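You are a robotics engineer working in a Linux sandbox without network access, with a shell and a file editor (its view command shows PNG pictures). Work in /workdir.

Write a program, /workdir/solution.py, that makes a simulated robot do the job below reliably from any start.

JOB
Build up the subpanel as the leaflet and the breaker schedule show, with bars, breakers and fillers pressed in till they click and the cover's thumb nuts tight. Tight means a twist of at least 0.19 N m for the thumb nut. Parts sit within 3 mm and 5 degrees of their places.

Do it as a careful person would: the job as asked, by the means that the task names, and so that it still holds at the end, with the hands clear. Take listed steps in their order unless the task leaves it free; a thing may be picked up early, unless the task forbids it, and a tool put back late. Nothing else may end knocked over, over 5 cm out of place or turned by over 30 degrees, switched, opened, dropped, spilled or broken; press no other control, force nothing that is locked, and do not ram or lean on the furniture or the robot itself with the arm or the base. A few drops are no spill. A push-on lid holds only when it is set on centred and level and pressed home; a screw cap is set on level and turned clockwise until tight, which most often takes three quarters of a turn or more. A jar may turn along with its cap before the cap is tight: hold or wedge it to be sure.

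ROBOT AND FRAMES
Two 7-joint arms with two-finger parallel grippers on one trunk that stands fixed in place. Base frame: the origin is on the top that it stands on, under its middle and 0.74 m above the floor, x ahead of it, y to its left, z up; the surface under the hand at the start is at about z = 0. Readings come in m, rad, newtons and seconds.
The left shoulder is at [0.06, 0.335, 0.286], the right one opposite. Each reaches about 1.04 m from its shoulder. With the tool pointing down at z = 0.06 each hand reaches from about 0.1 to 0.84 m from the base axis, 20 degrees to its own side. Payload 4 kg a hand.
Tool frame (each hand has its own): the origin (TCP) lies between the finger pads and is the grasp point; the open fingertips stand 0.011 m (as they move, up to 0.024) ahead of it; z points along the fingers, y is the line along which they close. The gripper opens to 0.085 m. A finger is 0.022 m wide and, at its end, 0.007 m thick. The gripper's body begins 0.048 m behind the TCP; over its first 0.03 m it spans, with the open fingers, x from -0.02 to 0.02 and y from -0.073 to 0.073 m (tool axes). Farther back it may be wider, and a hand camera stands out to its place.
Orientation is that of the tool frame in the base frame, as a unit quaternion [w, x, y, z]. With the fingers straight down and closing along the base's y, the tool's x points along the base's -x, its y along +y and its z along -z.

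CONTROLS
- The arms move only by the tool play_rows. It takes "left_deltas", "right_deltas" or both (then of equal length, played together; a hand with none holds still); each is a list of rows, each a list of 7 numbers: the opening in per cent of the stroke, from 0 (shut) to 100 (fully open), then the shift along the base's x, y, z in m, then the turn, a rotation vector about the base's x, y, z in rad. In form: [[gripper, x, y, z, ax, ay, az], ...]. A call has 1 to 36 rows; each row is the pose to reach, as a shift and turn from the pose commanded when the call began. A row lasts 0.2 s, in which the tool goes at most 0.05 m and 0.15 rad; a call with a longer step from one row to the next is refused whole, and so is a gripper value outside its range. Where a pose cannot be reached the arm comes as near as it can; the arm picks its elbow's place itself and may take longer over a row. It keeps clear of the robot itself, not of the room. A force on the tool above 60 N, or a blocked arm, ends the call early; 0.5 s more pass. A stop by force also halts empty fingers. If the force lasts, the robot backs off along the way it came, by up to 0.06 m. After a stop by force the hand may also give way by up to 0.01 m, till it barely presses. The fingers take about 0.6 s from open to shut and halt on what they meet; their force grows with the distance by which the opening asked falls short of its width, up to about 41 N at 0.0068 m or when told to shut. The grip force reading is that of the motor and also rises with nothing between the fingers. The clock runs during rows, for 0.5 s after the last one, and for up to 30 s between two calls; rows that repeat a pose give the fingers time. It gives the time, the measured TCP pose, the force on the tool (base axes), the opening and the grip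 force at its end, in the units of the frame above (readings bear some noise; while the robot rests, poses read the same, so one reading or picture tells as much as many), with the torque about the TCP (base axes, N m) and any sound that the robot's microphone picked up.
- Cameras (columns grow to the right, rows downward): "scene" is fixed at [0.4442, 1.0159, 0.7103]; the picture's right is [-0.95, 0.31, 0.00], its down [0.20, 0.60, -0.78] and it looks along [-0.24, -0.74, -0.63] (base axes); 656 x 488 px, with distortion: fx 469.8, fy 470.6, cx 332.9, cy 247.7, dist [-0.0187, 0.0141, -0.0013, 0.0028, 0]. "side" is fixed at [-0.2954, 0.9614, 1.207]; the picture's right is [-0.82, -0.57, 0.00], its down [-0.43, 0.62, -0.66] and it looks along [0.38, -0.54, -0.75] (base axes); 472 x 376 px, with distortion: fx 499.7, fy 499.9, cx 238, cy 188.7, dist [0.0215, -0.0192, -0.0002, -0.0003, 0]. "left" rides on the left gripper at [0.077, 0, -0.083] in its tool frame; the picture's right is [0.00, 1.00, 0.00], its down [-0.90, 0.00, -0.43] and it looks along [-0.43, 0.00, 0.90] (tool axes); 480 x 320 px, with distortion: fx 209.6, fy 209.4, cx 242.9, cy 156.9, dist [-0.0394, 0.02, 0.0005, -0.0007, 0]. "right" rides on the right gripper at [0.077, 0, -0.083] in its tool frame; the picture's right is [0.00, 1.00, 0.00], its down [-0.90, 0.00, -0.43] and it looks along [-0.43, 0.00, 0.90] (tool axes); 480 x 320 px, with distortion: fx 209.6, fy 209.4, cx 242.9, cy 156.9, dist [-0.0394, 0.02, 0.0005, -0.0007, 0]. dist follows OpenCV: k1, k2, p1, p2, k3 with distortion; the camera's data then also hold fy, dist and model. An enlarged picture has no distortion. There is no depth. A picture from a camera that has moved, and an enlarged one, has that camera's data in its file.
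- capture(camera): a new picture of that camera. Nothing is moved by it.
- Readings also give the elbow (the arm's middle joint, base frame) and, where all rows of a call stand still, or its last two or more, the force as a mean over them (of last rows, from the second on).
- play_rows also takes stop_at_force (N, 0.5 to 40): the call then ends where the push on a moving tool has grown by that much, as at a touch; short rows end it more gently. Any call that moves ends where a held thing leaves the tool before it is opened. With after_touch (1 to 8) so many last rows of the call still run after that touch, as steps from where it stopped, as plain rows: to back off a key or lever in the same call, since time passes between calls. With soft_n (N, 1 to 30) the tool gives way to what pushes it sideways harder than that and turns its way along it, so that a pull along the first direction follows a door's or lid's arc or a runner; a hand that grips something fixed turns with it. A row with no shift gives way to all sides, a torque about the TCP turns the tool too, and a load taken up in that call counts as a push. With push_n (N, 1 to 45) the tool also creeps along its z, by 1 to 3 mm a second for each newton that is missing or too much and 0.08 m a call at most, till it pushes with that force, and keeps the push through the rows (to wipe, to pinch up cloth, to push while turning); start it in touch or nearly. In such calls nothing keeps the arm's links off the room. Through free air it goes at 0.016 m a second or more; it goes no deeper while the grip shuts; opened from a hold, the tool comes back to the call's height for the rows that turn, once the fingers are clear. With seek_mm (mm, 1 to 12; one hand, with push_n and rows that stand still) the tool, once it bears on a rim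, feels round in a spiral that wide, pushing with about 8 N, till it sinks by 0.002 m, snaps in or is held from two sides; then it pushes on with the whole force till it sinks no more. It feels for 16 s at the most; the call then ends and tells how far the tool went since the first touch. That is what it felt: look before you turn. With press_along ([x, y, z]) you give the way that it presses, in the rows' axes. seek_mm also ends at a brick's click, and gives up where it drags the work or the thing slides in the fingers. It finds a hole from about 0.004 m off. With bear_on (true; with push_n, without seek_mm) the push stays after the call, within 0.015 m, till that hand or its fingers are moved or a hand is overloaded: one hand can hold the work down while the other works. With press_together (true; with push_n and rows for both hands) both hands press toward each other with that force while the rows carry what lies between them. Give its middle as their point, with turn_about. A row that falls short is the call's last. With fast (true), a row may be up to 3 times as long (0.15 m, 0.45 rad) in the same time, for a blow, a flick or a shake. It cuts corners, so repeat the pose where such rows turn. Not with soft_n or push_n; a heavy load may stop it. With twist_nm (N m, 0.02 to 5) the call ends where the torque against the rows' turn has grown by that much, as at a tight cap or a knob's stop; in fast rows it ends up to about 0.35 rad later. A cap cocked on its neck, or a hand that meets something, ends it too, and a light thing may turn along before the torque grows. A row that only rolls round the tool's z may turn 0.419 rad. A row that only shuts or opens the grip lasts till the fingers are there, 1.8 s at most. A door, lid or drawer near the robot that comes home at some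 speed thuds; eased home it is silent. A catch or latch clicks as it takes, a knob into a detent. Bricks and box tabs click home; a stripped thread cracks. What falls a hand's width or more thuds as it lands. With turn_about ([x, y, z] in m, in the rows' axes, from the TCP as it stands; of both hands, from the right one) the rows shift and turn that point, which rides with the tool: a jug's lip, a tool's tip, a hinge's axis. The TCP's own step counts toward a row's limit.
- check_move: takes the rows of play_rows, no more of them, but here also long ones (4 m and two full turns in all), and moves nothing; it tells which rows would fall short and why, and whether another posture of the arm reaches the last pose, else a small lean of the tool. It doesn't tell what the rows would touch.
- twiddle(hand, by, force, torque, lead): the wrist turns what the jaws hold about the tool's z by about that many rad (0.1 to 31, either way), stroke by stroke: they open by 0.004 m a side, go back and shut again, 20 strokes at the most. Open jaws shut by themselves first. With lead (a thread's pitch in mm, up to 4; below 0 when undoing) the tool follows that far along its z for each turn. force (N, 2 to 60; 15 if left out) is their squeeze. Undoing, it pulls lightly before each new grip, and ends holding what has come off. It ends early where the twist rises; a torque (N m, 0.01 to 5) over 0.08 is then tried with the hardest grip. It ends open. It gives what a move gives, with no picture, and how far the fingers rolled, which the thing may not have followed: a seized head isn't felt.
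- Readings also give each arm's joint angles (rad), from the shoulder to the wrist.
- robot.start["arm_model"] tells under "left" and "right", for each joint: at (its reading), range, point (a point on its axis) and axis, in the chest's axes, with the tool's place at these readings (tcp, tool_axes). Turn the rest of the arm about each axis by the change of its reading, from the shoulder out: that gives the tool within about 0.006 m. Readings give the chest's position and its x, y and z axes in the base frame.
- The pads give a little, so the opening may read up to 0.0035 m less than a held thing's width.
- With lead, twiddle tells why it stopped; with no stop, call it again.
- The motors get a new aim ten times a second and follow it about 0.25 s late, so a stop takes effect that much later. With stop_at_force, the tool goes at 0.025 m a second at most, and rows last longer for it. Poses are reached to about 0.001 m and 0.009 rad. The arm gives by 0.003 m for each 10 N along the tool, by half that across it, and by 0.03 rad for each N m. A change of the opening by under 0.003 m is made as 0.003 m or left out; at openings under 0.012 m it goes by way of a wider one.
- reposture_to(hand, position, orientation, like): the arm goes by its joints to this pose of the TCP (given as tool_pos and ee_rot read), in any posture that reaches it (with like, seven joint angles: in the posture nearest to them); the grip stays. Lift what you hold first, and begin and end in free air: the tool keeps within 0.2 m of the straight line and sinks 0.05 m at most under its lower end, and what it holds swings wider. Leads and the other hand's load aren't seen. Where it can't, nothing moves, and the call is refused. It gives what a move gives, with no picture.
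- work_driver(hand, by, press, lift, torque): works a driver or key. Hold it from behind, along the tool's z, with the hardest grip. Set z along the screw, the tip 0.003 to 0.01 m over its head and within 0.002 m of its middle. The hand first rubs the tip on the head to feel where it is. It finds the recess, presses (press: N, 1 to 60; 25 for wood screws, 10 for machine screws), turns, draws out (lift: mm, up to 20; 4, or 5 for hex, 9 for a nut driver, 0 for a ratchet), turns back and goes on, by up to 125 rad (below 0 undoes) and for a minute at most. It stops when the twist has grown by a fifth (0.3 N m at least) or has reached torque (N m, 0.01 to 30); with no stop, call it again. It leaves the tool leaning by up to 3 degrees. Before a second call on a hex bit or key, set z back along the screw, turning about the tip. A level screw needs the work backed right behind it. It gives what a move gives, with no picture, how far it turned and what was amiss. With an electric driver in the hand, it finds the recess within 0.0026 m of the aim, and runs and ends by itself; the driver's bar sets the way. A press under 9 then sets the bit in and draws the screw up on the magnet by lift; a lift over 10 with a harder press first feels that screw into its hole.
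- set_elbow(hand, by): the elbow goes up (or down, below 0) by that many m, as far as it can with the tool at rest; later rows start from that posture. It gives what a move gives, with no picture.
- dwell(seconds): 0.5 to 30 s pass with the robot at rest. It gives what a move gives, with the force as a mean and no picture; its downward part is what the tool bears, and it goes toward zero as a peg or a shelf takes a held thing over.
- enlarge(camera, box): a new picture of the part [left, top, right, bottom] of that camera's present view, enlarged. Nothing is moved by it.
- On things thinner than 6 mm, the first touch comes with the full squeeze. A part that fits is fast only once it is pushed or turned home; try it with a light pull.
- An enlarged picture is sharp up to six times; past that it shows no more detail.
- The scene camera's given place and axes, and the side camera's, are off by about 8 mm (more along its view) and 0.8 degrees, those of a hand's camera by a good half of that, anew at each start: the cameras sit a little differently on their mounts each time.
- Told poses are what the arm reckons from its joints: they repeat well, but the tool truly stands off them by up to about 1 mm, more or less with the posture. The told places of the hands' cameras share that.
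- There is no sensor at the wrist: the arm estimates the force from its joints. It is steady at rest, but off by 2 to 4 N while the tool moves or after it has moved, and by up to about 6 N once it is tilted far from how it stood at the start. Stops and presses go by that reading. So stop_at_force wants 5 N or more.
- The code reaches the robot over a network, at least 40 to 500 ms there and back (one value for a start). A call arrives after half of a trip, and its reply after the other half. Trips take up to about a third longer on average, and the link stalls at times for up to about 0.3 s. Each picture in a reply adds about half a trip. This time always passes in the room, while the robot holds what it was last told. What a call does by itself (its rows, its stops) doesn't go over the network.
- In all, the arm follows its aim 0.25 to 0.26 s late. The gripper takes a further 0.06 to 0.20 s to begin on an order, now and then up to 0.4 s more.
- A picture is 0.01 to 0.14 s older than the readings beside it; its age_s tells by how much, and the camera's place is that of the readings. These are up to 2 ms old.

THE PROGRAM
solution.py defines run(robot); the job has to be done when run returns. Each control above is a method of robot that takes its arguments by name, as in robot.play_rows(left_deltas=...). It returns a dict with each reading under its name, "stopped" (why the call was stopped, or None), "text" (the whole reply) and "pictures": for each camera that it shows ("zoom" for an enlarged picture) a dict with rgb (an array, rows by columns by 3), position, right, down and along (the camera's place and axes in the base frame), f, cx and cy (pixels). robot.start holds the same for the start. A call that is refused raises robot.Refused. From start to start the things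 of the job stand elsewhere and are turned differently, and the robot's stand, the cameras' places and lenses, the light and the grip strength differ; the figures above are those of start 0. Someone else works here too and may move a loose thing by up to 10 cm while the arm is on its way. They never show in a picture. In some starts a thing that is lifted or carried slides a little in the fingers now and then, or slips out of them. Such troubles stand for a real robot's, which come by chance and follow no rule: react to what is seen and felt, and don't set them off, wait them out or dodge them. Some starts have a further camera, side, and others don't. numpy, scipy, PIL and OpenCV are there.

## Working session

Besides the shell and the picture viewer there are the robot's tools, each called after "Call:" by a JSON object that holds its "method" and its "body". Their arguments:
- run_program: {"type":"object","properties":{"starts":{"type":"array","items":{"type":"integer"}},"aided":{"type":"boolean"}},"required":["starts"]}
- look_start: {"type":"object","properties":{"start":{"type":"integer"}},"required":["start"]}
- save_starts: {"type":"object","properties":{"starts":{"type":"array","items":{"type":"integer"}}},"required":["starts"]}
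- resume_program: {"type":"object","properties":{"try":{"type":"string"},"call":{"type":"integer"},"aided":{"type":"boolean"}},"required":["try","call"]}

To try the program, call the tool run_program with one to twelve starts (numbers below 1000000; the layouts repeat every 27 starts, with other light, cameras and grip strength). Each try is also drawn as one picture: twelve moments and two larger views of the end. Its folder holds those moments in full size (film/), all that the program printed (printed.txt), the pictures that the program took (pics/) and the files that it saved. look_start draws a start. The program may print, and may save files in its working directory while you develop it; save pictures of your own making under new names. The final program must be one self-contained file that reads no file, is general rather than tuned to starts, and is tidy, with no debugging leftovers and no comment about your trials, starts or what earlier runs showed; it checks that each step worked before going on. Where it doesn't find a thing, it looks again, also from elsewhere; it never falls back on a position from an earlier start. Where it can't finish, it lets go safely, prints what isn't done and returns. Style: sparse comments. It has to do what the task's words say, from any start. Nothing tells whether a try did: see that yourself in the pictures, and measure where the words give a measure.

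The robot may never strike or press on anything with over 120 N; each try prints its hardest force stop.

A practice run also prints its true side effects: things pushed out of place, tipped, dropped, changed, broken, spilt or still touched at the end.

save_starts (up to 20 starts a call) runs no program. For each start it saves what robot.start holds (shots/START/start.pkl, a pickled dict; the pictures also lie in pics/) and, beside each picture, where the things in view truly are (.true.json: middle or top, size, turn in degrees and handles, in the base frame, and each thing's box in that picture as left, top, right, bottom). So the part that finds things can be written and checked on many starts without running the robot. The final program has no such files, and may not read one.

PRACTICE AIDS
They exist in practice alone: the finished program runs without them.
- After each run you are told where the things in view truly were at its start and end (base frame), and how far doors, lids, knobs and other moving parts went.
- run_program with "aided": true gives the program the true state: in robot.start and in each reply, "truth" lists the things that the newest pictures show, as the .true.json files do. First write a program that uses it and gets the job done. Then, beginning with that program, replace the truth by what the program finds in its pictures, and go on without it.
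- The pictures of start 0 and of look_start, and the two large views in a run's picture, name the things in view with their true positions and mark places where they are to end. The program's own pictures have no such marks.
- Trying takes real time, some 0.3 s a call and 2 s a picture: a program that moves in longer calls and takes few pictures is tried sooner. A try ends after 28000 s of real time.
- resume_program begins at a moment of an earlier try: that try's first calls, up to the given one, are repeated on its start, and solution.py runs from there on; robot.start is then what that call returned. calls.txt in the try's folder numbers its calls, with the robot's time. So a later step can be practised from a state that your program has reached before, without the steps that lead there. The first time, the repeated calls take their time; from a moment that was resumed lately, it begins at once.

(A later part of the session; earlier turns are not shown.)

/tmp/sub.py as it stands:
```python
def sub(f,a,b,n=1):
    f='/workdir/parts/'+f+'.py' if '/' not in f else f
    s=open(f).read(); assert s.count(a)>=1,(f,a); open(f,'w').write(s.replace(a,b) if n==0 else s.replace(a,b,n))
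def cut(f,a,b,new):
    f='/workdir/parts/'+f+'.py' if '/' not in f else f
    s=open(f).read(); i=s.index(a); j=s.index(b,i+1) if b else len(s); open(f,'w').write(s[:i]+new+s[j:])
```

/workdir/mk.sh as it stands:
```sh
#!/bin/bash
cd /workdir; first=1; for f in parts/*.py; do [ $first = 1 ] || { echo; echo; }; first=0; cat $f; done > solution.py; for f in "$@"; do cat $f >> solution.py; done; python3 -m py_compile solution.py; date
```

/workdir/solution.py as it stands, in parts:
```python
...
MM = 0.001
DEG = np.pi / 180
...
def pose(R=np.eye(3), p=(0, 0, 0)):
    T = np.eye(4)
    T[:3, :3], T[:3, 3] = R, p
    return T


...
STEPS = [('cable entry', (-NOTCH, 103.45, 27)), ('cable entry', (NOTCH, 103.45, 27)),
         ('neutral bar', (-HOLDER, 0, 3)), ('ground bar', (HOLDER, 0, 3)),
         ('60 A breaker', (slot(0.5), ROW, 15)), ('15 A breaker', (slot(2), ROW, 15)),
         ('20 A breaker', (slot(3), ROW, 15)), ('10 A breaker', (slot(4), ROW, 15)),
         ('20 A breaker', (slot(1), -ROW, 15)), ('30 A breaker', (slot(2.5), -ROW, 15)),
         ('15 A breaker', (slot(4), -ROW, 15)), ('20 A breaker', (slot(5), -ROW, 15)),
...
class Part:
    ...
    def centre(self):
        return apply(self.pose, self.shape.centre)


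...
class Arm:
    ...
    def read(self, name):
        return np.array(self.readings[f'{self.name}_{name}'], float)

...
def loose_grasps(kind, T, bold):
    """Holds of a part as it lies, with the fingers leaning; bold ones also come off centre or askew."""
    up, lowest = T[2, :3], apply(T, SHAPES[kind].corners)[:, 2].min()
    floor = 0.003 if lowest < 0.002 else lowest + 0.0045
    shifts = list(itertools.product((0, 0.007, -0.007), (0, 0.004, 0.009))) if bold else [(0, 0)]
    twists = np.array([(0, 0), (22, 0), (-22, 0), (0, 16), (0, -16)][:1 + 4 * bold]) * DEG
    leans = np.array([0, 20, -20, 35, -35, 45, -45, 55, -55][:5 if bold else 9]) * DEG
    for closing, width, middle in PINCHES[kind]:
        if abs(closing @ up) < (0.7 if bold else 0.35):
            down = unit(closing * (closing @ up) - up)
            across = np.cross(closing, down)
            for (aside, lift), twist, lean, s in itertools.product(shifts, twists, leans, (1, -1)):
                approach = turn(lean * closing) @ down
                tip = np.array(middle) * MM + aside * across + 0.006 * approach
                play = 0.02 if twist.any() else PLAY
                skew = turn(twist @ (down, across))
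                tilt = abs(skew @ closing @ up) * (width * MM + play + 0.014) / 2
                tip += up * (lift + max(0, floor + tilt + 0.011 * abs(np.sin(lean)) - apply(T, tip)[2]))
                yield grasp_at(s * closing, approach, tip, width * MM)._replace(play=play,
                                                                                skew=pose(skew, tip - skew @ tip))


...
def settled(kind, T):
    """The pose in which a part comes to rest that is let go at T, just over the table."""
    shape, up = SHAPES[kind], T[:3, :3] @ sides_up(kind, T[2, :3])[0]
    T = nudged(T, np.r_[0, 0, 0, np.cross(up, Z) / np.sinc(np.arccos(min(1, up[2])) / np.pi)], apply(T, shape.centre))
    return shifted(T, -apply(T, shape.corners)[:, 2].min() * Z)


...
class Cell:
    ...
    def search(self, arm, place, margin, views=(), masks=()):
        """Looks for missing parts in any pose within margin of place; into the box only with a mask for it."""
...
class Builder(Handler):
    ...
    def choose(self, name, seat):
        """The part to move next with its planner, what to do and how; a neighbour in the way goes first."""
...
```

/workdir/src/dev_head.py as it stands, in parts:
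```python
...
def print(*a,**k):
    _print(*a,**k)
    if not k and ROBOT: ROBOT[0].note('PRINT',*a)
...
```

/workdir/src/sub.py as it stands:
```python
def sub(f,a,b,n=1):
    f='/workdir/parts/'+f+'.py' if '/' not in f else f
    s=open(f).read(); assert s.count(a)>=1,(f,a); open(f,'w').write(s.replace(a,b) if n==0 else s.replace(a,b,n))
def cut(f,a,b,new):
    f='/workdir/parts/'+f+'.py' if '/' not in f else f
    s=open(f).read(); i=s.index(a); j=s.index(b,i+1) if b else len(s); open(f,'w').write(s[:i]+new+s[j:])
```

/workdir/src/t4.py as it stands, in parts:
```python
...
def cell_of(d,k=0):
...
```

```bash
cd /workdir && cp solution.py /tmp/sol_before.py && python3 - <<'E'
exec(open('/workdir/src/sub.py').read())
sub('40_plan',"(0, -16)][:1 + 4 * bold]) * DEG","(0, -16)][:5 if bold and kind != 'nut' else 1]) * DEG")
E
./mk.sh; head -12 src/offline.py; cat > src/t51.py <<'E'
import sys; sys.argv=sys.argv[:1]
exec(open('/workdir/src/t4.py').read().split('def dry')[0]); cv2.setNumThreads(1)
for d in ('037_start167','041_start248'):
    c=cell_of('/workdir/runs/'+d,15); name=STEPS[15][0]; seat=pose(p=np.array(STEPS[15][1])*MM)
    c.table.parts=[p for p in c.table.parts if p.name!=name or p.centre[0]<0.2 and p.centre[1]>-0.45]; t=time.time()
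    for m in range(6):
        try: p,P,act,mv=c.choose(name,seat)
        except Trouble as e: print(e); break
        print(d,p.name,p.centre.round(3),act,mv.arm.name,mv.grasp.play,'lean %.0f'%np.degrees(np.arccos(-(p.pose@mv.grasp.tool)[2,2])),(p.pose@mv.grasp.tool)[:3,3].round(3),'%.0fs'%(time.time()-t),flush=True)
        if act in('seat','pass'): break
        p.pose=settled(p.kind,mv.goal) if act!='drag' else mv.goal
E
(OMP_NUM_THREADS=1 timeout 300 python3 src/t51.py; NEAR=1 OMP_NUM_THREADS=1 timeout 200 python3 src/t40.py 5 10 nx) > /tmp/a.txt 2>&1 & (NEAR=1 OMP_NUM_THREADS=1 timeout 400 python3 src/t40.py 6 16 nz nu) > /tmp/b.txt 2>&1; wait; cat /tmp/a.txt /tmp/b.txt
```

```text
import pickle,sys,glob,json,time
sys.path.insert(0,'/workdir/tools')
from mont import mont
for f in sorted(glob.glob('/workdir/parts/*.py')): exec(compile(open(f).read(),f,'exec'))
np.set_printoptions(precision=2,suppress=True,linewidth=170)
class Fake:
    class Refused(Exception): pass
    def __init__(s,start): s.start=start
class FakeArm:
    def __init__(s,name): s.name=name; s.camera_error=np.eye(4)
def load_views(d,arms=None,name='views.pkl'):
    arms=arms or {n:FakeArm(n) for n in('left','right')}; V=[]
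037_start167 thumb nut [ 0.18 -0.42  0.01] drag right 0 lean 45 [ 0.18 -0.43  0.04] 13s
037_start167 thumb nut [ 0.16 -0.4   0.01] set down right 0.009 lean 45 [ 0.15 -0.41  0.03] 15s
037_start167 thumb nut [ 0.34 -0.17  0.01] seat left 0.009 lean 0 [ 0.34 -0.17  0.03] 16s
041_start248 thumb nut [ 0.18 -0.42  0.01] drag right 0 lean 45 [ 0.17 -0.43  0.04] 8s
041_start248 thumb nut [ 0.15 -0.4   0.01] set down right 0.009 lean 45 [ 0.15 -0.41  0.03] 9s
041_start248 thumb nut [ 0.34 -0.17  0.01] seat left 0.009 lean 0 [ 0.34 -0.17  0.03] 10s
nx 88s {'ssa': 3, 'dsa': 4, 'dssa': 2, 'FAIL@162[0.23 0.27]': 1}
nz 35s {'da': 4, 'dsa': 3, 'a': 3, 'sa': 3}
nu 187s {'ssa': 5, 'dssa': 9, 'dsssa': 1}
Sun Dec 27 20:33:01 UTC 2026
```

```bash
cd /workdir && python3 - <<'E'
exec(open('/workdir/src/sub.py').read())
sub('40_plan',"    twists = np.array([(0, 0), (22, 0), (-22, 0), (0, 16), (0, -16)][:5 if bold and kind != 'nut' else 1]) * DEG","    askew = bold and not (kind == 'nut' and abs(up[2]) > 0.9)\n    twists = np.array([(0, 0), (22, 0), (-22, 0), (0, 16), (0, -16)][:5 if askew else 1]) * DEG")
E
./mk.sh; diff parts_b041 parts; awk 'length>120' solution.py; python3 - <<'E'
import ast,re,collections
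s=open('/workdir/solution.py').read(); t=ast.parse(s)
names=[n.name for n in ast.walk(t) if isinstance(n,(ast.FunctionDef,ast.ClassDef))]+[x.id for n in t.body if isinstance(n,ast.Assign) for tg in n.targets for x in ast.walk(tg) if isinstance(x,ast.Name)]+[(a.asname or a.name) for n in t.body if isinstance(n,(ast.Import,ast.ImportFrom)) for a in n.names]
w=collections.Counter(re.findall(r'\w+',s)); print('used once:',[n for n in names if w[n]<2 and not n.startswith('__')])
print([l for l in s.split('\n') if re.search(r'open\(|pickle|truth|trial|debug|TODO',l)])
E
grep -n "#" solution.py | grep -v "# -----" | cut -c1-170; cat parts/25_calib.py; sed -n 1,60p parts/15_view.py
```

```text
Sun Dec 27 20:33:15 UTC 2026
diff parts_b041/40_plan.py parts/40_plan.py
58c58,59
<     twists = np.array([(0, 0), (22, 0), (-22, 0), (0, 16), (0, -16)][:1 + 4 * bold]) * DEG
---
>     askew = bold and not (kind == 'nut' and abs(up[2]) > 0.9)
>     twists = np.array([(0, 0), (22, 0), (-22, 0), (0, 16), (0, -16)][:5 if askew else 1]) * DEG
diff parts_b041/70_build.py parts/70_build.py
44c44
<         if seek and arm.tool[2, 3] > level and self.clicks() <= clicks:
---
>         if seek and (arm.tool[2, 3] > level or kind in BREAKERS) and self.clicks() <= clicks:
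used once: []
['    def is_open(kind, T):', '            if untried[k] and is_open(*options[k][1:]):', '        return wanted[part.name] > 0 and is_open(part.kind, part.pose)']
305:# The leaflet's steps with the schedule: each part and its place (mm) in the box. The box's x runs
306:# along the rows from the left, its y toward the notches at the back.
320:# Edge images are kept as whole numbers, with so many to a grey level.
436:# support is the share of the shape's edges that the pictures bear out; evidence grows with their length.
553:# Brightness of the body, warmth and greenness of the toggle.
1232:# How much wider than a part the fingers stand to take it and to let it go.
1234:# The tool's pose in the part's frame; a hand that comes askew turns the part by skew as it shuts.
1238:# The axis that a light part tips upright by itself, and from how far, when it is let go.
1243:# Closing axis, width and middle (mm) of the ways to hold a part for moving it.
1254:# Closing axes, width, fingertip places (mm) and leans (degrees) of the ways to hold a part for seating it.
1262:# The same for pressing on the parts that click; on a breaker the fingers stand astride the toggle.
1790:# A held part: its pose in the tool's frame as last seen and as it was taken, and where it lay.
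1797:# With these axes upright, a part looks much the same from afar when turned over about its y.
1952:# How far above its seat a part that has found its way in may come to rest.
2029:        # A leaning hand rolls askew to the nut, so it takes short strokes.
# ---------------------------------------------------------------- viewpoints and calibration

def is_aloft(T):
    """Whether the open hand is clear of the walls and of all that can stand on the table, unseen."""
    points = apply(T, hand_shape(85).corners)
    x, y, z = points.T
    by_robot = np.hypot(x[:, None] - (0, 0.06, 0.06), y[:, None] - (0, 0.335, -0.335)).min()
    return z.min() > 0.14 and (x < np.where(z > 0.3, 0.58, 0.52)).all() and y.max() < 0.74 and by_robot > 0.11


def orbit(arm, target, tilts, distances, count):
    """Poses for views of target from sides as different as can be."""
    leans = [(0, 0)] + list(itertools.product(np.array(tilts) * DEG, np.arange(0, 360, 30) * DEG))
    options = [viewpoint(target, tool_axes(yaw * DEG, *lean), distance)
               for lean in leans for yaw in range(0, 360, 30) for distance in distances]
    options = [T for T in options if arm.slack(T) > 0.2 and is_aloft(T)]
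    chosen = options[:1]
    while options and len(chosen) < count:
        chosen.append(max(options, key=lambda T: min(
            3 * np.linalg.norm(T[:3, 2] - C[:3, 2]) + np.linalg.norm(T[:3, 0] - C[:3, 0]) for C in chosen)))
    return sorted(chosen, key=lambda T: arm.posture(T)[6])


def calibrate(arm, views, box):
    """Sets the error of the arm's camera mount from views of the box, and gives the box's pose."""
    spread = (0.01, 0.01, 0.01, 0.02, 0.02, 0.02)
    for reach in (0.022, 0.006):
        sightings = []
        for view in views:
            found = box_in(view, box, spread, reach)
            if found.support > 0.55:
                noise = np.linalg.inv(found.information) + np.diag(np.repeat([0.4 * MM, 0.07 * DEG], 3) ** 2)
                sightings.append((view.told, inverse(view.camera) @ found.pose,
                                  np.linalg.cholesky(np.linalg.inv(noise)).T))

        def unpack(x, box=box):
            return pose(turn(x[3:6]), x[:3]), nudged(box, x[6:], box[:3, 3])

        def misfit(x):
            error, place = unpack(x)
            terms = [weight @ step_between(place, told @ error @ seen) for told, seen, weight in sightings]
            return np.concatenate(terms + [x[:6] / np.repeat([0.01, 0.02], 3), x[6:] / spread,
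                                           place[:2, 2] / 0.002])

        arm.camera_error, box = unpack(least_squares(misfit, np.zeros(12), x_scale=0.001, loss='soft_l1').x)
    return box
# ---------------------------------------------------------------- pictures

# Edge images are kept as whole numbers, with so many to a grey level.
FINE = 64


def ramp(value, low, high):
    return np.clip((value - low) / (high - low), 0, 1)


def disc(radius):
    return cv2.getStructuringElement(cv2.MORPH_ELLIPSE, (2 * radius + 1,) * 2)


def sample(image, uv):
    uv = uv.astype(np.float32)
    if uv.size == 0:
        return np.zeros(uv.shape[:-1] + image.shape[2:])
    values = cv2.remap(image, uv.reshape(len(uv), -1, 2), None, cv2.INTER_LINEAR, None, cv2.BORDER_REPLICATE)
    return values.reshape(uv.shape[:-1] + image.shape[2:])


class View:
    """An enlarged picture of a hand camera. Warmth, the log of red over blue, tells wood from parts."""

    def __init__(self, picture, arm):
        self.arm, self.tool, self.opening = arm, arm.tool, arm.opening
        u, _, v = np.linalg.svd(np.stack([picture[axis] for axis in ('right', 'down', 'along')], 1))
        self.told = pose(u @ v, picture['position'])
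        self.focal, self.middle = picture['f'], np.array([picture['cx'], picture['cy']])
        self.rgb, rgb = picture['rgb'], picture['rgb'].astype(np.float32)
        self.size = np.array(rgb.shape[1::-1])
        tint = np.log((rgb[..., :1] + 10) / (rgb[..., 2:] + 10))
        levels = cv2.GaussianBlur(np.dstack([16 * np.sqrt(rgb + 4), 60 * tint]), (0, 0), 0.8)
        self.edge_image = (FINE * levels).astype(np.int16)

    @property
    def camera(self):
        return self.told @ self.arm.camera_error

    def tones(self):
        """Brightness, warmth and greenness of each pixel."""
        logs = cv2.log(cv2.GaussianBlur(self.rgb.astype(np.float32), (0, 0), 1) + 3)
        return cv2.transform(logs, np.array([[1 / 3, 1 / 3, 1 / 3], [1, 0, -1], [-0.5, 1, -0.5]]))

    @cached_property
    def foreground(self):
        brightness, warmth, greenness = cv2.split(self.tones() - self.arm.wood)
        dark = ramp(-brightness, 0.3, 0.8)
        mask = np.maximum.reduce([ramp(0.1 * dark - warmth, 0.14, 0.26), ramp(warmth, 0.28, 0.42),
                                  ramp(np.abs(greenness), 0.08, 0.14)]).astype(np.float32)
        return cv2.morphologyEx(mask, cv2.MORPH_CLOSE, np.ones((3, 3)))

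    def slopes(self, radius):
        """How well an edge across each of eight directions is borne out within radius of each pixel."""
        du, dv = (cv2.Sobel(self.edge_image, cv2.CV_32F, *order) / (8 * FINE) for order in ((1, 0), (0, 1)))
        maps = [ramp(np.linalg.norm(du * np.cos(a) + dv * np.sin(a), axis=2), 2, 12)
                for a in np.arange(8, dtype=np.float32) * np.pi / 8]
        return np.array([cv2.GaussianBlur(cv2.dilate(image, disc(int(radius))), (0, 0), 1 + 0.4 * radius)
                         for image in maps])
```

```bash
cd /workdir && ./mk.sh && cp -r parts parts_b046 && cp solution.py sol_clean_046.py && tail -22 solution.py && md5sum solution.py
```

```text
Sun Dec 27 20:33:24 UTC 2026
                print(f'Trouble with the {name}:', trouble)
                troubles[str(trouble)] += 1
                look_at = trouble.place
                self.free_hands()
        return False


def run(robot):
    builder, open_steps = Builder(robot), list(STEPS)
    try:
        builder.get_bearings()
        while open_steps and builder.install(*open_steps[0]):
            open_steps.pop(0)
    except Trouble as trouble:
        print('Trouble:', trouble)
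    builder.free_hands()
    for arm in builder.arms * 2:
        try:
            builder.park(arm)
        except Trouble as trouble:
            print('Trouble:', trouble)
    print('Not done: ' + ', '.join(name for name, _ in open_steps) if open_steps else 'The subpanel is built up.')
efa4bd3165714a33c4ef46574c20a69b  solution.py
```

Call:
{"method": "run_program", "body": {"starts": [262,263,266,270,273,275,276,281,284,287,288,291]}}

```text
start 262: the program ran to its end; ended at 1840 s after 821 calls; force stops 0; side effects: none; picture: runs/046_start262/film.png
truly, at the start (base frame, m): cable entry middle [0.246, -0.08, 0.017], turned -106.0 degrees; cable entry middle [0.058, -0.507, 0.017], turned 152.0 degrees; subpanel cover middle [0.345, -0.262, 0.016], turned -179.0 degrees; double breaker middle [0.402, -0.76, 0.025], turned -89.0 degrees; single breaker middle [0.44, -0.642, 0.012], turned -16.0 degrees; single breaker middle [-0.014, -0.686, 0.012], turned -101.0 degrees; single breaker middle [0.092, -0.888, 0.012], turned -156.0 degrees; single breaker middle [0.206, -0.74, 0.012], turned 137.0 degrees; double breaker middle [0.482, -0.903, 0.025], turned 139.0 degrees; single breaker middle [0.206, -1.038, 0.012], turned 96.0 degrees; single breaker middle [0.439, -0.444, 0.012], turned -165.0 degrees; neutral bar middle [0.101, -0.156, 0.007], turned -122.0 degrees; ground bar middle [0.393, -0.641, 0.007], turned 7.0 degrees; filler plate middle [0.11, -0.756, 0.012], turned -67.0 degrees; thumb nut middle [0.094, -0.561, 0.008], turned -65.0 degrees; filler plate middle [0.21, -0.89, 0.012], turned 29.0 degrees
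truly, at the end (base frame, m): cable entry middle [0.374, -0.58, 0.044], turned 90.0 degrees; cable entry middle [0.373, -0.48, 0.044], turned -90.0 degrees; subpanel cover middle [0.269, -0.529, 0.077], turned -90.0 degrees; double breaker middle [0.309, -0.479, 0.051], turned -90.0 degrees; single breaker middle [0.309, -0.517, 0.051], turned -90.0 degrees; single breaker middle [0.231, -0.593, 0.051], turned 90.0 degrees; single breaker middle [0.309, -0.568, 0.051], turned -90.0 degrees; single breaker middle [0.309, -0.543, 0.051], turned -90.0 degrees; double breaker middle [0.231, -0.53, 0.051], turned -90.0 degrees; single breaker middle [0.231, -0.568, 0.051], turned 90.0 degrees; single breaker middle [0.231, -0.492, 0.051], turned -90.0 degrees; neutral bar middle [0.27, -0.432, 0.015], turned 90.0 degrees; ground bar middle [0.27, -0.628, 0.015], turned -90.0 degrees; filler plate middle [0.309, -0.593, 0.07], turned 89.0 degrees; thumb nut middle [0.27, -0.409, 0.071], turned 78.0 degrees; filler plate middle [0.23, -0.466, 0.07], turned -90.0 degrees
The subpanel is built up.

start 263: the program ran to its end; ended at 1644 s after 692 calls; force stops 0; side effects: none; picture: runs/046_start263/film.png
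truly, at the start (base frame, m): cable entry middle [0.145, -0.234, 0.017], turned -166.0 degrees; cable entry middle [0.203, 0.038, 0.017], turned 54.0 degrees; subpanel cover middle [0.395, -0.005, 0.016], turned -177.0 degrees; double breaker middle [0.278, -0.487, 0.025], turned 178.0 degrees; single breaker middle [0.085, -0.705, 0.012], turned -140.0 degrees; single breaker middle [0.065, -0.493, 0.012], turned -165.0 degrees; single breaker middle [0.491, -0.354, 0.012], turned -168.0 degrees; single breaker middle [0.309, -0.666, 0.012], turned -153.0 degrees; double breaker middle [0.42, -0.591, 0.025], turned 162.0 degrees; single breaker middle [0.435, -0.683, 0.036], turned -78.0 degrees; single breaker middle [0.481, -0.465, 0.012], turned 132.0 degrees; neutral bar middle [0.179, -0.08, 0.007], turned 58.0 degrees; ground bar middle [0.253, -0.582, 0.007], turned -94.0 degrees; filler plate middle [0.527, -0.692, 0.012], turned 137.0 degrees; thumb nut middle [0.202, -0.725, 0.008], turned -154.0 degrees; filler plate middle [0.565, -0.579, 0.012], turned -92.0 degrees
truly, at the end (base frame, m): cable entry middle [0.423, -0.23, 0.044], turned 90.0 degrees; cable entry middle [0.424, -0.33, 0.044], turned -90.0 degrees; subpanel cover middle [0.319, -0.279, 0.077], turned -90.0 degrees; double breaker middle [0.359, -0.229, 0.051], turned -90.0 degrees; single breaker middle [0.281, -0.318, 0.051], turned -90.0 degrees; single breaker middle [0.281, -0.242, 0.051], turned 90.0 degrees; single breaker middle [0.359, -0.318, 0.051], turned -90.0 degrees; single breaker middle [0.281, -0.343, 0.051], turned 90.0 degrees; double breaker middle [0.281, -0.28, 0.051], turned 90.0 degrees; single breaker middle [0.359, -0.267, 0.051], turned 90.0 degrees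; single breaker middle [0.359, -0.293, 0.051], turned -90.0 degrees; neutral bar middle [0.32, -0.182, 0.015], turned -90.0 degrees; ground bar middle [0.32, -0.378, 0.015], turned 90.0 degrees; filler plate middle [0.28, -0.216, 0.07], turned -90.0 degrees; thumb nut middle [0.32, -0.401, 0.071], turned 22.0 degrees; filler plate middle [0.358, -0.343, 0.07], turned 90.0 degrees
The subpanel is built up.

start 266: the program ran to its end; ended at 2126 s after 845 calls; force stops 0; side effects: none; picture: runs/046_start266/film.png
truly, at the start (base frame, m): cable entry middle [0.197, 0.351, 0.017], turned -129.0 degrees; cable entry middle [0.101, 0.048, 0.017], turned -125.0 degrees; subpanel cover middle [0.396, 0.294, 0.016], turned -176.0 degrees; double breaker middle [0.117, -0.151, 0.025], turned 32.0 degrees; single breaker middle [0.127, -0.033, 0.012], turned 83.0 degrees; single breaker middle [0.448, -0.247, 0.012], turned 91.0 degrees; single breaker middle [0.355, -0.28, 0.012], turned 161.0 degrees; single breaker middle [0.359, -0.449, 0.012], turned -9.0 degrees; double breaker middle [0.55, -0.292, 0.025], turned -114.0 degrees; single breaker middle [0.505, -0.415, 0.012], turned -121.0 degrees; single breaker middle [0.466, -0.171, 0.012], turned -100.0 degrees; neutral bar middle [0.163, 0.243, 0.007], turned -69.0 degrees; ground bar middle [0.158, 0.1, 0.007], turned 11.0 degrees; filler plate middle [0.293, -0.164, 0.012], turned 54.0 degrees; thumb nut middle [0.194, -0.283, 0.008], turned 168.0 degrees; filler plate middle [0.166, -0.426, 0.012], turned -17.0 degrees
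truly, at the end (base frame, m): cable entry middle [0.424, -0.03, 0.044], turned 90.0 degrees; subpanel cover middle [0.32, 0.02, 0.077], turned -90.0 degrees; double breaker middle [0.359, 0.071, 0.051], turned -90.0 degrees; single breaker middle [0.359, 0.033, 0.051], turned -90.0 degrees; single breaker middle [0.281, 0.058, 0.051], turned -90.0 degrees; single breaker middle [0.359, -0.018, 0.051], turned -90.0 degrees; single breaker middle [0.281, -0.043, 0.051], turned -90.0 degrees; double breaker middle [0.281, 0.02, 0.051], turned -90.0 degrees; single breaker middle [0.281, -0.018, 0.051], turned -90.0 degrees; single breaker middle [0.359, 0.007, 0.051], turned -90.0 degrees; neutral bar middle [0.32, 0.118, 0.015], turned -90.0 degrees; ground bar middle [0.32, -0.078, 0.015], turned -90.0 degrees; filler plate middle [0.359, -0.044, 0.07], turned 90.0 degrees; thumb nut middle [0.32, 0.141, 0.071], turned -43.0 degrees; filler plate middle [0.281, 0.084, 0.07], turned 89.0 degrees; thumb nut middle [0.32, -0.101, 0.071], turned -82.0 degrees
Trouble with the 60 A breaker: the fingers missed the 60 A breaker
The subpanel is built up.

start 270: the program ran to its end; ended at 1680 s after 689 calls; force stops 0; side effects: none; picture: runs/046_start270/film.png
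truly, at the start (base frame, m): cable entry middle [0.186, 0.512, 0.017], turned 34.0 degrees; cable entry middle [0.36, 0.561, 0.017], turned -59.0 degrees; subpanel cover middle [0.378, 0.378, 0.016], turned 174.0 degrees; double breaker middle [0.291, -0.302, 0.025], turned -112.0 degrees; single breaker middle [0.317, -0.181, 0.012], turned 3.0 degrees; single breaker middle [0.163, 0.063, 0.012], turned 106.0 degrees; single breaker middle [0.397, -0.086, 0.012], turned 85.0 degrees; single breaker middle [0.5, -0.319, 0.012], turned -124.0 degrees; double breaker middle [0.421, -0.249, 0.025], turned -90.0 degrees; single breaker middle [0.072, -0.096, 0.012], turned -169.0 degrees; single breaker middle [0.554, -0.161, 0.012], turned 35.0 degrees; neutral bar middle [0.119, 0.215, 0.007], turned 105.0 degrees; ground bar middle [0.501, -0.04, 0.007], turned 150.0 degrees; filler plate middle [0.101, -0.238, 0.012], turned 63.0 degrees; thumb nut middle [0.168, -0.025, 0.008], turned -75.0 degrees; filler plate middle [0.297, -0.087, 0.012], turned 96.0 degrees
truly, at the end (base frame, m): cable entry middle [0.424, 0.17, 0.044], turned -90.0 degrees; cable entry middle [0.424, 0.07, 0.044], turned 90.0 degrees; subpanel cover middle [0.32, 0.119, 0.077], turned -90.0 degrees; double breaker middle [0.359, 0.171, 0.051], turned -90.0 degrees; single breaker middle [0.359, 0.133, 0.051], turned -90.0 degrees; single breaker middle [0.281, 0.158, 0.051], turned -90.0 degrees; single breaker middle [0.359, 0.082, 0.051], turned -90.0 degrees; single breaker middle [0.359, 0.107, 0.051], turned -90.0 degrees; double breaker middle [0.281, 0.12, 0.051], turned -90.0 degrees; single breaker middle [0.281, 0.082, 0.051], turned -90.0 degrees; single breaker middle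 [0.281, 0.057, 0.051], turned -90.0 degrees; neutral bar middle [0.32, 0.218, 0.015], turned 90.0 degrees; ground bar middle [0.32, 0.022, 0.015], turned -90.0 degrees; filler plate middle [0.358, 0.056, 0.07], turned -90.0 degrees; thumb nut middle [0.32, 0.241, 0.071], turned -169.0 degrees; filler plate middle [0.281, 0.183, 0.07], turned -90.0 degrees
The subpanel is built up.

start 273: the program ran to its end; ended at 3088 s after 1171 calls; force stops 0; side effects: none; picture: runs/046_start273/film.png
truly, at the start (base frame, m): cable entry middle [0.249, 0.039, 0.017], turned 7.0 degrees; cable entry middle [0.394, 0.007, 0.017], turned -35.0 degrees; subpanel cover middle [0.353, -0.16, 0.016], turned -180.0 degrees; double breaker middle [0.236, -0.775, 0.025], turned -171.0 degrees; single breaker middle [0.349, -0.787, 0.012], turned 5.0 degrees; single breaker middle [0.097, -0.668, 0.012], turned 136.0 degrees; single breaker middle [0.006, -0.848, 0.012], turned 171.0 degrees; single breaker middle [0.081, -0.472, 0.012], turned 87.0 degrees; double breaker middle [0.213, -0.662, 0.025], turned -54.0 degrees; single breaker middle [0.44, -0.548, 0.012], turned 122.0 degrees; single breaker middle [0.446, -0.325, 0.012], turned 5.0 degrees; neutral bar middle [0.039, -0.138, 0.007], turned 11.0 degrees; ground bar middle [0.353, -0.641, 0.007], turned 105.0 degrees; filler plate middle [0.452, -0.849, 0.012], turned 71.0 degrees; thumb nut middle [0.038, -0.769, 0.008], turned -37.0 degrees; filler plate middle [0.272, -0.867, 0.012], turned -118.0 degrees
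truly, at the end (base frame, m): cable entry middle [0.374, -0.48, 0.044], turned -91.0 degrees; cable entry middle [0.373, -0.38, 0.044], turned 90.0 degrees; subpanel cover middle [0.27, -0.431, 0.077], turned -90.0 degrees; double breaker middle [0.309, -0.379, 0.051], turned -90.0 degrees; single breaker middle [0.231, -0.468, 0.051], turned -90.0 degrees; single breaker middle [0.231, -0.494, 0.051], turned -90.0 degrees; single breaker middle [0.309, -0.468, 0.051], turned -90.0 degrees; single breaker middle [0.309, -0.443, 0.051], turned -90.0 degrees; double breaker middle [0.231, -0.43, 0.051], turned -90.0 degrees; single breaker middle [0.309, -0.417, 0.051], turned -90.0 degrees; single breaker middle [0.231, -0.392, 0.051], turned 90.0 degrees; neutral bar middle [0.27, -0.332, 0.015], turned -90.0 degrees; ground bar middle [0.27, -0.528, 0.015], turned -90.0 degrees; filler plate middle [0.231, -0.368, 0.07], turned -90.0 degrees; thumb nut middle [0.27, -0.551, 0.071], turned 111.0 degrees; filler plate middle [0.31, -0.494, 0.07], turned 90.0 degrees
Trouble with the neutral bar: the neutral bar slipped out of the fingers
Trouble with the 15 A breaker: the fingers missed the 15 A breaker
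Trouble with the 15 A breaker: the 15 A breaker slipped out of the fingers
Trouble with the 20 A breaker: the 20 A breaker slipped out of the fingers
Trouble with the 15 A breaker: the 15 A breaker slipped out of the fingers
Trouble with the 15 A breaker: no 15 A breaker is seen
Trouble with the 15 A breaker: no 15 A breaker is seen
Trouble with the 15 A breaker: the fingers missed the 15 A breaker
The subpanel is built up.

start 275: the program ran to its end; ended at 2220 s after 902 calls; force stops 0; side effects: none; picture: runs/046_start275/film.png
truly, at the start (base frame, m): cable entry middle [0.165, -0.282, 0.017], turned -172.0 degrees; cable entry middle [0.152, -0.235, 0.017], turned 152.0 degrees; subpanel cover middle [0.372, -0.126, 0.016], turned -180.0 degrees; double breaker middle [0.113, -0.829, 0.025], turned 27.0 degrees; single breaker middle [0.137, -0.631, 0.012], turned -81.0 degrees; single breaker middle [0.16, -0.504, 0.012], turned -166.0 degrees; single breaker middle [0.378, -0.732, 0.012], turned 87.0 degrees; single breaker middle [0.27, -0.62, 0.012], turned 64.0 degrees; double breaker middle [0.029, -0.549, 0.025], turned -26.0 degrees; single breaker middle [0.427, -0.639, 0.012], turned 76.0 degrees; single breaker middle [0.495, -0.583, 0.012], turned 126.0 degrees; neutral bar middle [0.073, -0.085, 0.007], turned 177.0 degrees; ground bar middle [0.454, -0.823, 0.007], turned 121.0 degrees; filler plate middle [0.478, -0.416, 0.012], turned 85.0 degrees; thumb nut middle [0.181, -0.418, 0.008], turned -21.0 degrees; filler plate middle [0.362, -0.818, 0.012], turned -148.0 degrees
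truly, at the end (base frame, m): cable entry middle [0.424, -0.33, 0.044], turned 90.0 degrees; cable entry middle [0.423, -0.43, 0.044], turned -90.0 degrees; subpanel cover middle [0.319, -0.38, 0.077], turned -90.0 degrees; double breaker middle [0.359, -0.329, 0.051], turned -90.0 degrees; single breaker middle [0.281, -0.418, 0.051], turned -90.0 degrees; single breaker middle [0.281, -0.342, 0.051], turned 90.0 degrees; single breaker middle [0.359, -0.418, 0.051], turned -90.0 degrees; single breaker middle [0.359, -0.393, 0.051], turned -90.0 degrees; double breaker middle [0.281, -0.38, 0.051], turned -90.0 degrees; single breaker middle [0.359, -0.367, 0.051], turned -90.0 degrees; single breaker middle [0.281, -0.444, 0.051], turned 90.0 degrees; neutral bar middle [0.32, -0.282, 0.015], turned -90.0 degrees; ground bar middle [0.32, -0.478, 0.015], turned -90.0 degrees; filler plate middle [0.359, -0.444, 0.07], turned -90.0 degrees; thumb nut middle [0.32, -0.259, 0.071], turned -102.0 degrees; filler plate middle [0.28, -0.317, 0.07], turned -90.0 degrees
Trouble with the neutral bar: the fingers missed the neutral bar
Trouble with the 20 A breaker: the 20 A breaker slipped out of the fingers
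Trouble with the 20 A breaker: the 20 A breaker slipped out of the fingers
Trouble with the filler: the filler slipped out of the fingers
Trouble with the thumb nut: the thumb nut slipped out of the fingers
The subpanel is built up.

start 276: the program ran to its end; ended at 2085 s after 861 calls; force stops 0; side effects: none; picture: runs/046_start276/film.png
truly, at the start (base frame, m): cable entry middle [0.111, -0.122, 0.017], turned 167.0 degrees; cable entry middle [0.185, -0.337, 0.017], turned 55.0 degrees; subpanel cover middle [0.377, -0.218, 0.016], turned 179.0 degrees; double breaker middle [0.499, -0.482, 0.025], turned -152.0 degrees; single breaker middle [0.51, -0.938, 0.012], turned 0.0 degrees; single breaker middle [0.313, -0.77, 0.012], turned -124.0 degrees; single breaker middle [0.106, -0.691, 0.012], turned 162.0 degrees; single breaker middle [0.198, -0.594, 0.036], turned -5.0 degrees; double breaker middle [0.363, -0.969, 0.025], turned 165.0 degrees; single breaker middle [0.266, -0.969, 0.012], turned 176.0 degrees; single breaker middle [0.592, -0.796, 0.012], turned 178.0 degrees; neutral bar middle [0.088, -0.213, 0.007], turned 134.0 degrees; ground bar middle [0.276, -0.708, 0.007], turned 110.0 degrees; filler plate middle [0.139, -0.909, 0.012], turned 63.0 degrees; thumb nut middle [0.134, -0.586, 0.008], turned -137.0 degrees; filler plate middle [0.233, -0.854, 0.012], turned -97.0 degrees
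truly, at the end (base frame, m): cable entry middle [0.424, -0.53, 0.044], turned -90.0 degrees; cable entry middle [0.424, -0.43, 0.044], turned -90.0 degrees; subpanel cover middle [0.32, -0.48, 0.077], turned -90.0 degrees; double breaker middle [0.359, -0.429, 0.051], turned -90.0 degrees; single breaker middle [0.281, -0.518, 0.051], turned -90.0 degrees; single breaker middle [0.281, -0.442, 0.051], turned -90.0 degrees; single breaker middle [0.359, -0.518, 0.051], turned -90.0 degrees; single breaker middle [0.359, -0.493, 0.051], turned 90.0 degrees; double breaker middle [0.281, -0.48, 0.051], turned -90.0 degrees; single breaker middle [0.359, -0.467, 0.051], turned -90.0 degrees; single breaker middle [0.281, -0.543, 0.051], turned -90.0 degrees; neutral bar middle [0.32, -0.382, 0.015], turned 90.0 degrees; ground bar middle [0.32, -0.578, 0.015], turned -90.0 degrees; filler plate middle [0.281, -0.416, 0.07], turned -91.0 degrees; thumb nut middle [0.32, -0.359, 0.071], turned 41.0 degrees; filler plate middle [0.358, -0.544, 0.07], turned 90.0 degrees
The subpanel is built up.

start 281: the program ran to its end; ended at 2092 s after 853 calls; force stops 0; side effects: none; picture: runs/046_start281/film.png
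truly, at the start (base frame, m): cable entry middle [0.046, -0.109, 0.017], turned -65.0 degrees; cable entry middle [0.3, -0.085, 0.017], turned -126.0 degrees; subpanel cover middle [0.353, -0.26, 0.016], turned -180.0 degrees; double breaker middle [0.444, -0.577, 0.025], turned 137.0 degrees; single breaker middle [0.257, -0.721, 0.012], turned -87.0 degrees; single breaker middle [0.094, -0.805, 0.012], turned 21.0 degrees; single breaker middle [0.058, -0.638, 0.012], turned -117.0 degrees; single breaker middle [0.241, -0.829, 0.012], turned -91.0 degrees; double breaker middle [0.433, -0.704, 0.025], turned -32.0 degrees; single breaker middle [0.314, -0.993, 0.012], turned -51.0 degrees; single breaker middle [0.451, -0.445, 0.012], turned -143.0 degrees; neutral bar middle [0.083, -0.443, 0.007], turned 65.0 degrees; ground bar middle [0.13, -0.993, 0.007], turned 45.0 degrees; filler plate middle [0.478, -0.861, 0.012], turned 13.0 degrees; thumb nut middle [0.358, -0.859, 0.008], turned -92.0 degrees; filler plate middle [0.34, -0.774, 0.012], turned -180.0 degrees
truly, at the end (base frame, m): cable entry middle [0.374, -0.58, 0.044], turned 90.0 degrees; cable entry middle [0.374, -0.48, 0.044], turned 90.0 degrees; subpanel cover middle [0.27, -0.529, 0.077], turned -90.0 degrees; double breaker middle [0.309, -0.479, 0.051], turned -90.0 degrees; single breaker middle [0.309, -0.517, 0.051], turned -90.0 degrees; single breaker middle [0.231, -0.593, 0.051], turned 90.0 degrees; single breaker middle [0.309, -0.568, 0.051], turned -90.0 degrees; single breaker middle [0.231, -0.492, 0.051], turned -90.0 degrees; double breaker middle [0.231, -0.53, 0.051], turned -90.0 degrees; single breaker middle [0.231, -0.568, 0.051], turned 90.0 degrees; single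 breaker middle [0.309, -0.543, 0.051], turned -90.0 degrees; neutral bar middle [0.27, -0.432, 0.015], turned -90.0 degrees; ground bar middle [0.27, -0.628, 0.015], turned -90.0 degrees; filler plate middle [0.231, -0.466, 0.07], turned 90.0 degrees; thumb nut middle [0.27, -0.409, 0.071], turned 56.0 degrees; filler plate middle [0.308, -0.593, 0.07], turned 90.0 degrees
Trouble with the 20 A breaker: the fingers missed the 20 A breaker
The subpanel is built up.

start 284: the program ran to its end; ended at 2025 s after 820 calls; force stops 2, the hardest at 60 N; side effects: none; picture: runs/046_start284/film.png
truly, at the start (base frame, m): cable entry middle [0.402, 0.528, 0.017], turned -32.0 degrees; cable entry middle [0.261, 0.536, 0.017], turned -6.0 degrees; subpanel cover middle [0.384, 0.374, 0.016], turned -179.0 degrees; double breaker middle [0.519, -0.172, 0.025], turned 116.0 degrees; single breaker middle [0.119, 0.102, 0.012], turned 124.0 degrees; single breaker middle [0.509, -0.004, 0.012], turned -164.0 degrees; single breaker middle [0.296, -0.101, 0.012], turned 64.0 degrees; single breaker middle [0.246, -0.287, 0.012], turned 162.0 degrees; double breaker middle [0.35, -0.351, 0.025], turned -120.0 degrees; single breaker middle [0.379, -0.247, 0.012], turned -33.0 degrees; single breaker middle [0.475, 0.169, 0.012], turned 149.0 degrees; neutral bar middle [0.185, 0.452, 0.007], turned 28.0 degrees; ground bar middle [0.128, -0.179, 0.007], turned -159.0 degrees; filler plate middle [0.394, -0.064, 0.012], turned -154.0 degrees; thumb nut middle [0.197, -0.064, 0.008], turned -93.0 degrees; filler plate middle [0.484, -0.326, 0.012], turned -70.0 degrees
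truly, at the end (base frame, m): cable entry middle [0.424, 0.17, 0.044], turned 90.0 degrees; cable entry middle [0.424, 0.07, 0.044], turned -90.0 degrees; subpanel cover middle [0.32, 0.121, 0.077], turned -91.0 degrees; double breaker middle [0.359, 0.171, 0.051], turned -90.0 degrees; single breaker middle [0.359, 0.133, 0.051], turned -90.0 degrees; single breaker middle [0.281, 0.158, 0.051], turned -90.0 degrees; single breaker middle [0.359, 0.082, 0.051], turned -90.0 degrees; single breaker middle [0.281, 0.057, 0.051], turned -91.0 degrees; double breaker middle [0.281, 0.12, 0.051], turned -90.0 degrees; single breaker middle [0.281, 0.082, 0.051], turned -91.0 degrees; single breaker middle [0.359, 0.107, 0.051], turned -90.0 degrees; neutral bar middle [0.32, 0.218, 0.015], turned -90.0 degrees; ground bar middle [0.32, 0.022, 0.015], turned -90.0 degrees; filler plate middle [0.358, 0.057, 0.07], turned 90.0 degrees; thumb nut middle [0.32, 0.241, 0.071], turned 81.0 degrees; filler plate middle [0.282, 0.185, 0.07], turned 90.0 degrees
Trouble with the 20 A breaker: the fingers missed the 20 A breaker
The subpanel is built up.

start 287: the program ran to its end; ended at 1788 s after 744 calls; force stops 0; side effects: none; picture: runs/046_start287/film.png
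truly, at the start (base frame, m): cable entry middle [0.32, 0.462, 0.017], turned 149.0 degrees; cable entry middle [0.146, 0.398, 0.017], turned 103.0 degrees; subpanel cover middle [0.384, 0.294, 0.016], turned -180.0 degrees; double breaker middle [0.19, -0.04, 0.036], turned 0.0 degrees; single breaker middle [0.408, -0.16, 0.012], turned -83.0 degrees; single breaker middle [0.276, -0.202, 0.012], turned 86.0 degrees; single breaker middle [0.292, -0.37, 0.012], turned -148.0 degrees; single breaker middle [0.411, -0.283, 0.012], turned -162.0 degrees; double breaker middle [0.523, -0.327, 0.025], turned 125.0 degrees; single breaker middle [0.535, -0.446, 0.012], turned -12.0 degrees; single breaker middle [0.473, -0.061, 0.012], turned 72.0 degrees; neutral bar middle [0.175, 0.297, 0.007], turned 144.0 degrees; ground bar middle [0.16, -0.197, 0.007], turned -112.0 degrees; filler plate middle [0.177, -0.391, 0.012], turned 0.0 degrees; thumb nut middle [0.057, -0.162, 0.008], turned -32.0 degrees; filler plate middle [0.224, -0.47, 0.012], turned -51.0 degrees
truly, at the end (base frame, m): cable entry middle [0.424, -0.03, 0.044], turned -90.0 degrees; cable entry middle [0.423, 0.07, 0.044], turned -90.0 degrees; subpanel cover middle [0.32, 0.02, 0.077], turned -90.0 degrees; double breaker middle [0.359, 0.071, 0.051], turned -90.0 degrees; single breaker middle [0.359, 0.033, 0.051], turned -90.0 degrees; single breaker middle [0.281, 0.058, 0.051], turned 90.0 degrees; single breaker middle [0.359, -0.018, 0.051], turned -90.0 degrees; single breaker middle [0.281, -0.044, 0.051], turned -90.0 degrees; double breaker middle [0.281, 0.02, 0.051], turned -90.0 degrees; single breaker middle [0.281, -0.018, 0.051], turned -90.0 degrees; single breaker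 middle [0.359, 0.007, 0.051], turned -90.0 degrees; ground bar middle [0.32, -0.078, 0.015], turned -90.0 degrees; filler plate middle [0.359, -0.043, 0.07], turned -90.0 degrees; thumb nut middle [0.32, 0.141, 0.071], turned 125.0 degrees; filler plate middle [0.281, 0.083, 0.07], turned 90.0 degrees; thumb nut middle [0.32, -0.101, 0.071], turned -57.0 degrees
The subpanel is built up.

start 288: the program ran to its end; ended at 2179 s after 798 calls; force stops 0; side effects: none; picture: runs/046_start288/film.png
truly, at the start (base frame, m): cable entry middle [0.122, -0.068, 0.017], turned 9.0 degrees; cable entry middle [0.173, -0.36, 0.017], turned 24.0 degrees; subpanel cover middle [0.368, -0.267, 0.016], turned 176.0 degrees; double breaker middle [0.494, -0.801, 0.036], turned -106.0 degrees; single breaker middle [0.116, -0.843, 0.012], turned 120.0 degrees; single breaker middle [0.172, -0.451, 0.012], turned 167.0 degrees; single breaker middle [0.348, -0.766, 0.012], turned -138.0 degrees; single breaker middle [0.126, -0.67, 0.012], turned -133.0 degrees; double breaker middle [0.445, -0.894, 0.025], turned -101.0 degrees; single breaker middle [0.391, -1.006, 0.012], turned 154.0 degrees; single breaker middle [0.475, -0.682, 0.012], turned -60.0 degrees; neutral bar middle [0.287, -0.088, 0.007], turned -17.0 degrees; ground bar middle [0.503, -0.553, 0.007], turned 25.0 degrees; filler plate middle [0.21, -0.963, 0.012], turned -122.0 degrees; thumb nut middle [0.577, -0.931, 0.008], turned -121.0 degrees; filler plate middle [0.254, -0.872, 0.012], turned -82.0 degrees
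truly, at the end (base frame, m): cable entry middle [0.424, -0.58, 0.044], turned -90.0 degrees; cable entry middle [0.423, -0.48, 0.044], turned -90.0 degrees; subpanel cover middle [0.32, -0.53, 0.077], turned -90.0 degrees; double breaker middle [0.359, -0.479, 0.051], turned 90.0 degrees; single breaker middle [0.359, -0.517, 0.051], turned -90.0 degrees; single breaker middle [0.281, -0.492, 0.051], turned -90.0 degrees; single breaker middle [0.359, -0.568, 0.051], turned -90.0 degrees; single breaker middle [0.359, -0.543, 0.051], turned -90.0 degrees; double breaker middle [0.281, -0.53, 0.051], turned -90.0 degrees; single breaker middle [0.281, -0.568, 0.051], turned -90.0 degrees; single breaker middle [0.281, -0.593, 0.051], turned -90.0 degrees; neutral bar middle [0.32, -0.432, 0.015], turned 90.0 degrees; ground bar middle [0.32, -0.628, 0.015], turned -90.0 degrees; filler plate middle [0.281, -0.466, 0.07], turned 90.0 degrees; thumb nut middle [0.32, -0.651, 0.071], turned 173.0 degrees; filler plate middle [0.359, -0.593, 0.07], turned 90.0 degrees
Trouble with the 20 A breaker: the fingers missed the 20 A breaker
The subpanel is built up.

start 291: the program ran to its end; ended at 2027 s after 795 calls; force stops 0; side effects: none; picture: runs/046_start291/film.png
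truly, at the start (base frame, m): cable entry middle [0.16, -0.094, 0.017], turned -87.0 degrees; cable entry middle [0.144, -0.547, 0.017], turned -136.0 degrees; subpanel cover middle [0.353, -0.26, 0.016], turned -180.0 degrees; double breaker middle [0.262, -0.86, 0.025], turned -103.0 degrees; single breaker middle [0.437, -0.583, 0.012], turned -12.0 degrees; single breaker middle [0.48, -0.857, 0.012], turned 105.0 degrees; single breaker middle [0.039, -0.718, 0.012], turned -172.0 degrees; single breaker middle [0.231, -0.731, 0.012], turned -98.0 degrees; double breaker middle [0.29, -1.004, 0.025], turned -97.0 degrees; single breaker middle [0.436, -0.969, 0.012], turned -169.0 degrees; single breaker middle [0.415, -0.443, 0.012], turned -35.0 degrees; neutral bar middle [0.114, -0.182, 0.007], turned -24.0 degrees; ground bar middle [-0.007, -0.939, 0.007], turned 91.0 degrees; filler plate middle [0.104, -1.007, 0.012], turned 40.0 degrees; thumb nut middle [0.08, -0.848, 0.008], turned -115.0 degrees; filler plate middle [0.359, -0.714, 0.012], turned -155.0 degrees
truly, at the end (base frame, m): cable entry middle [0.374, -0.58, 0.044], turned 90.0 degrees; cable entry middle [0.374, -0.48, 0.044], turned 89.0 degrees; subpanel cover middle [0.27, -0.529, 0.077], turned -91.0 degrees; double breaker middle [0.309, -0.479, 0.051], turned -90.0 degrees; single breaker middle [0.309, -0.517, 0.051], turned -90.0 degrees; single breaker middle [0.231, -0.593, 0.051], turned 90.0 degrees; single breaker middle [0.309, -0.568, 0.051], turned -90.0 degrees; single breaker middle [0.231, -0.492, 0.051], turned -90.0 degrees; double breaker middle [0.231, -0.53, 0.051], turned -90.0 degrees; single breaker middle [0.231, -0.568, 0.051], turned 90.0 degrees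; single breaker middle [0.309, -0.543, 0.051], turned -90.0 degrees; neutral bar middle [0.27, -0.432, 0.015], turned -90.0 degrees; ground bar middle [0.27, -0.628, 0.015], turned -90.0 degrees; filler plate middle [0.231, -0.465, 0.07], turned -90.0 degrees; thumb nut middle [0.27, -0.651, 0.071], turned 3.0 degrees; filler plate middle [0.308, -0.593, 0.07], turned 90.0 degrees
The subpanel is built up.
```

```bash
cd /workdir; md5sum solution.py sol_clean_046.py; ls runs | tail -14; ls runs/046_start284; ls runs/046_start284/film; cat tools/mont.py; wc solution.py
```

```text
efa4bd3165714a33c4ef46574c20a69b  solution.py
efa4bd3165714a33c4ef46574c20a69b  sol_clean_046.py
044_start251
045_start251
046_start262
046_start263
046_start266
046_start270
046_start273
046_start275
046_start276
046_start281
046_start284
046_start287
046_start288
046_start291
calls.txt
film
film.png
pics
printed.txt
solution.py
00_0s.png
01_50s.png
02_89s.png
03_186s.png
04_331s.png
05_458s.png
06_700s.png
07_912s.png
08_1126s.png
09_1391s.png
10_1647s.png
11_2025s.png
import sys, cv2, numpy as np
def mont(files, cols, out, scale=1.0, labels=True):
    ims=[cv2.imread(f) if isinstance(f,str) else f for f in files]
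    ims=[cv2.resize(i,None,fx=scale,fy=scale,interpolation=cv2.INTER_CUBIC if scale>1 else cv2.INTER_AREA) if scale!=1 else i for i in ims]
    h=max(i.shape[0] for i in ims); w=max(i.shape[1] for i in ims)
    rows=(len(ims)+cols-1)//cols
    M=np.zeros((rows*h,cols*w,3),np.uint8)
    for k,i in enumerate(ims):
        r,c=divmod(k,cols); M[r*h:r*h+i.shape[0],c*w:c*w+i.shape[1]]=i
        if labels and isinstance(files[k],str): cv2.putText(M,files[k][-28:],(c*w+2,r*h+12),0,0.4,(0,255,255),1)
    cv2.imwrite(out,M)
if __name__=='__main__':
    mont(sys.argv[4:],int(sys.argv[2]),sys.argv[1],float(sys.argv[3]))
  2185  13786 113220 solution.py
```

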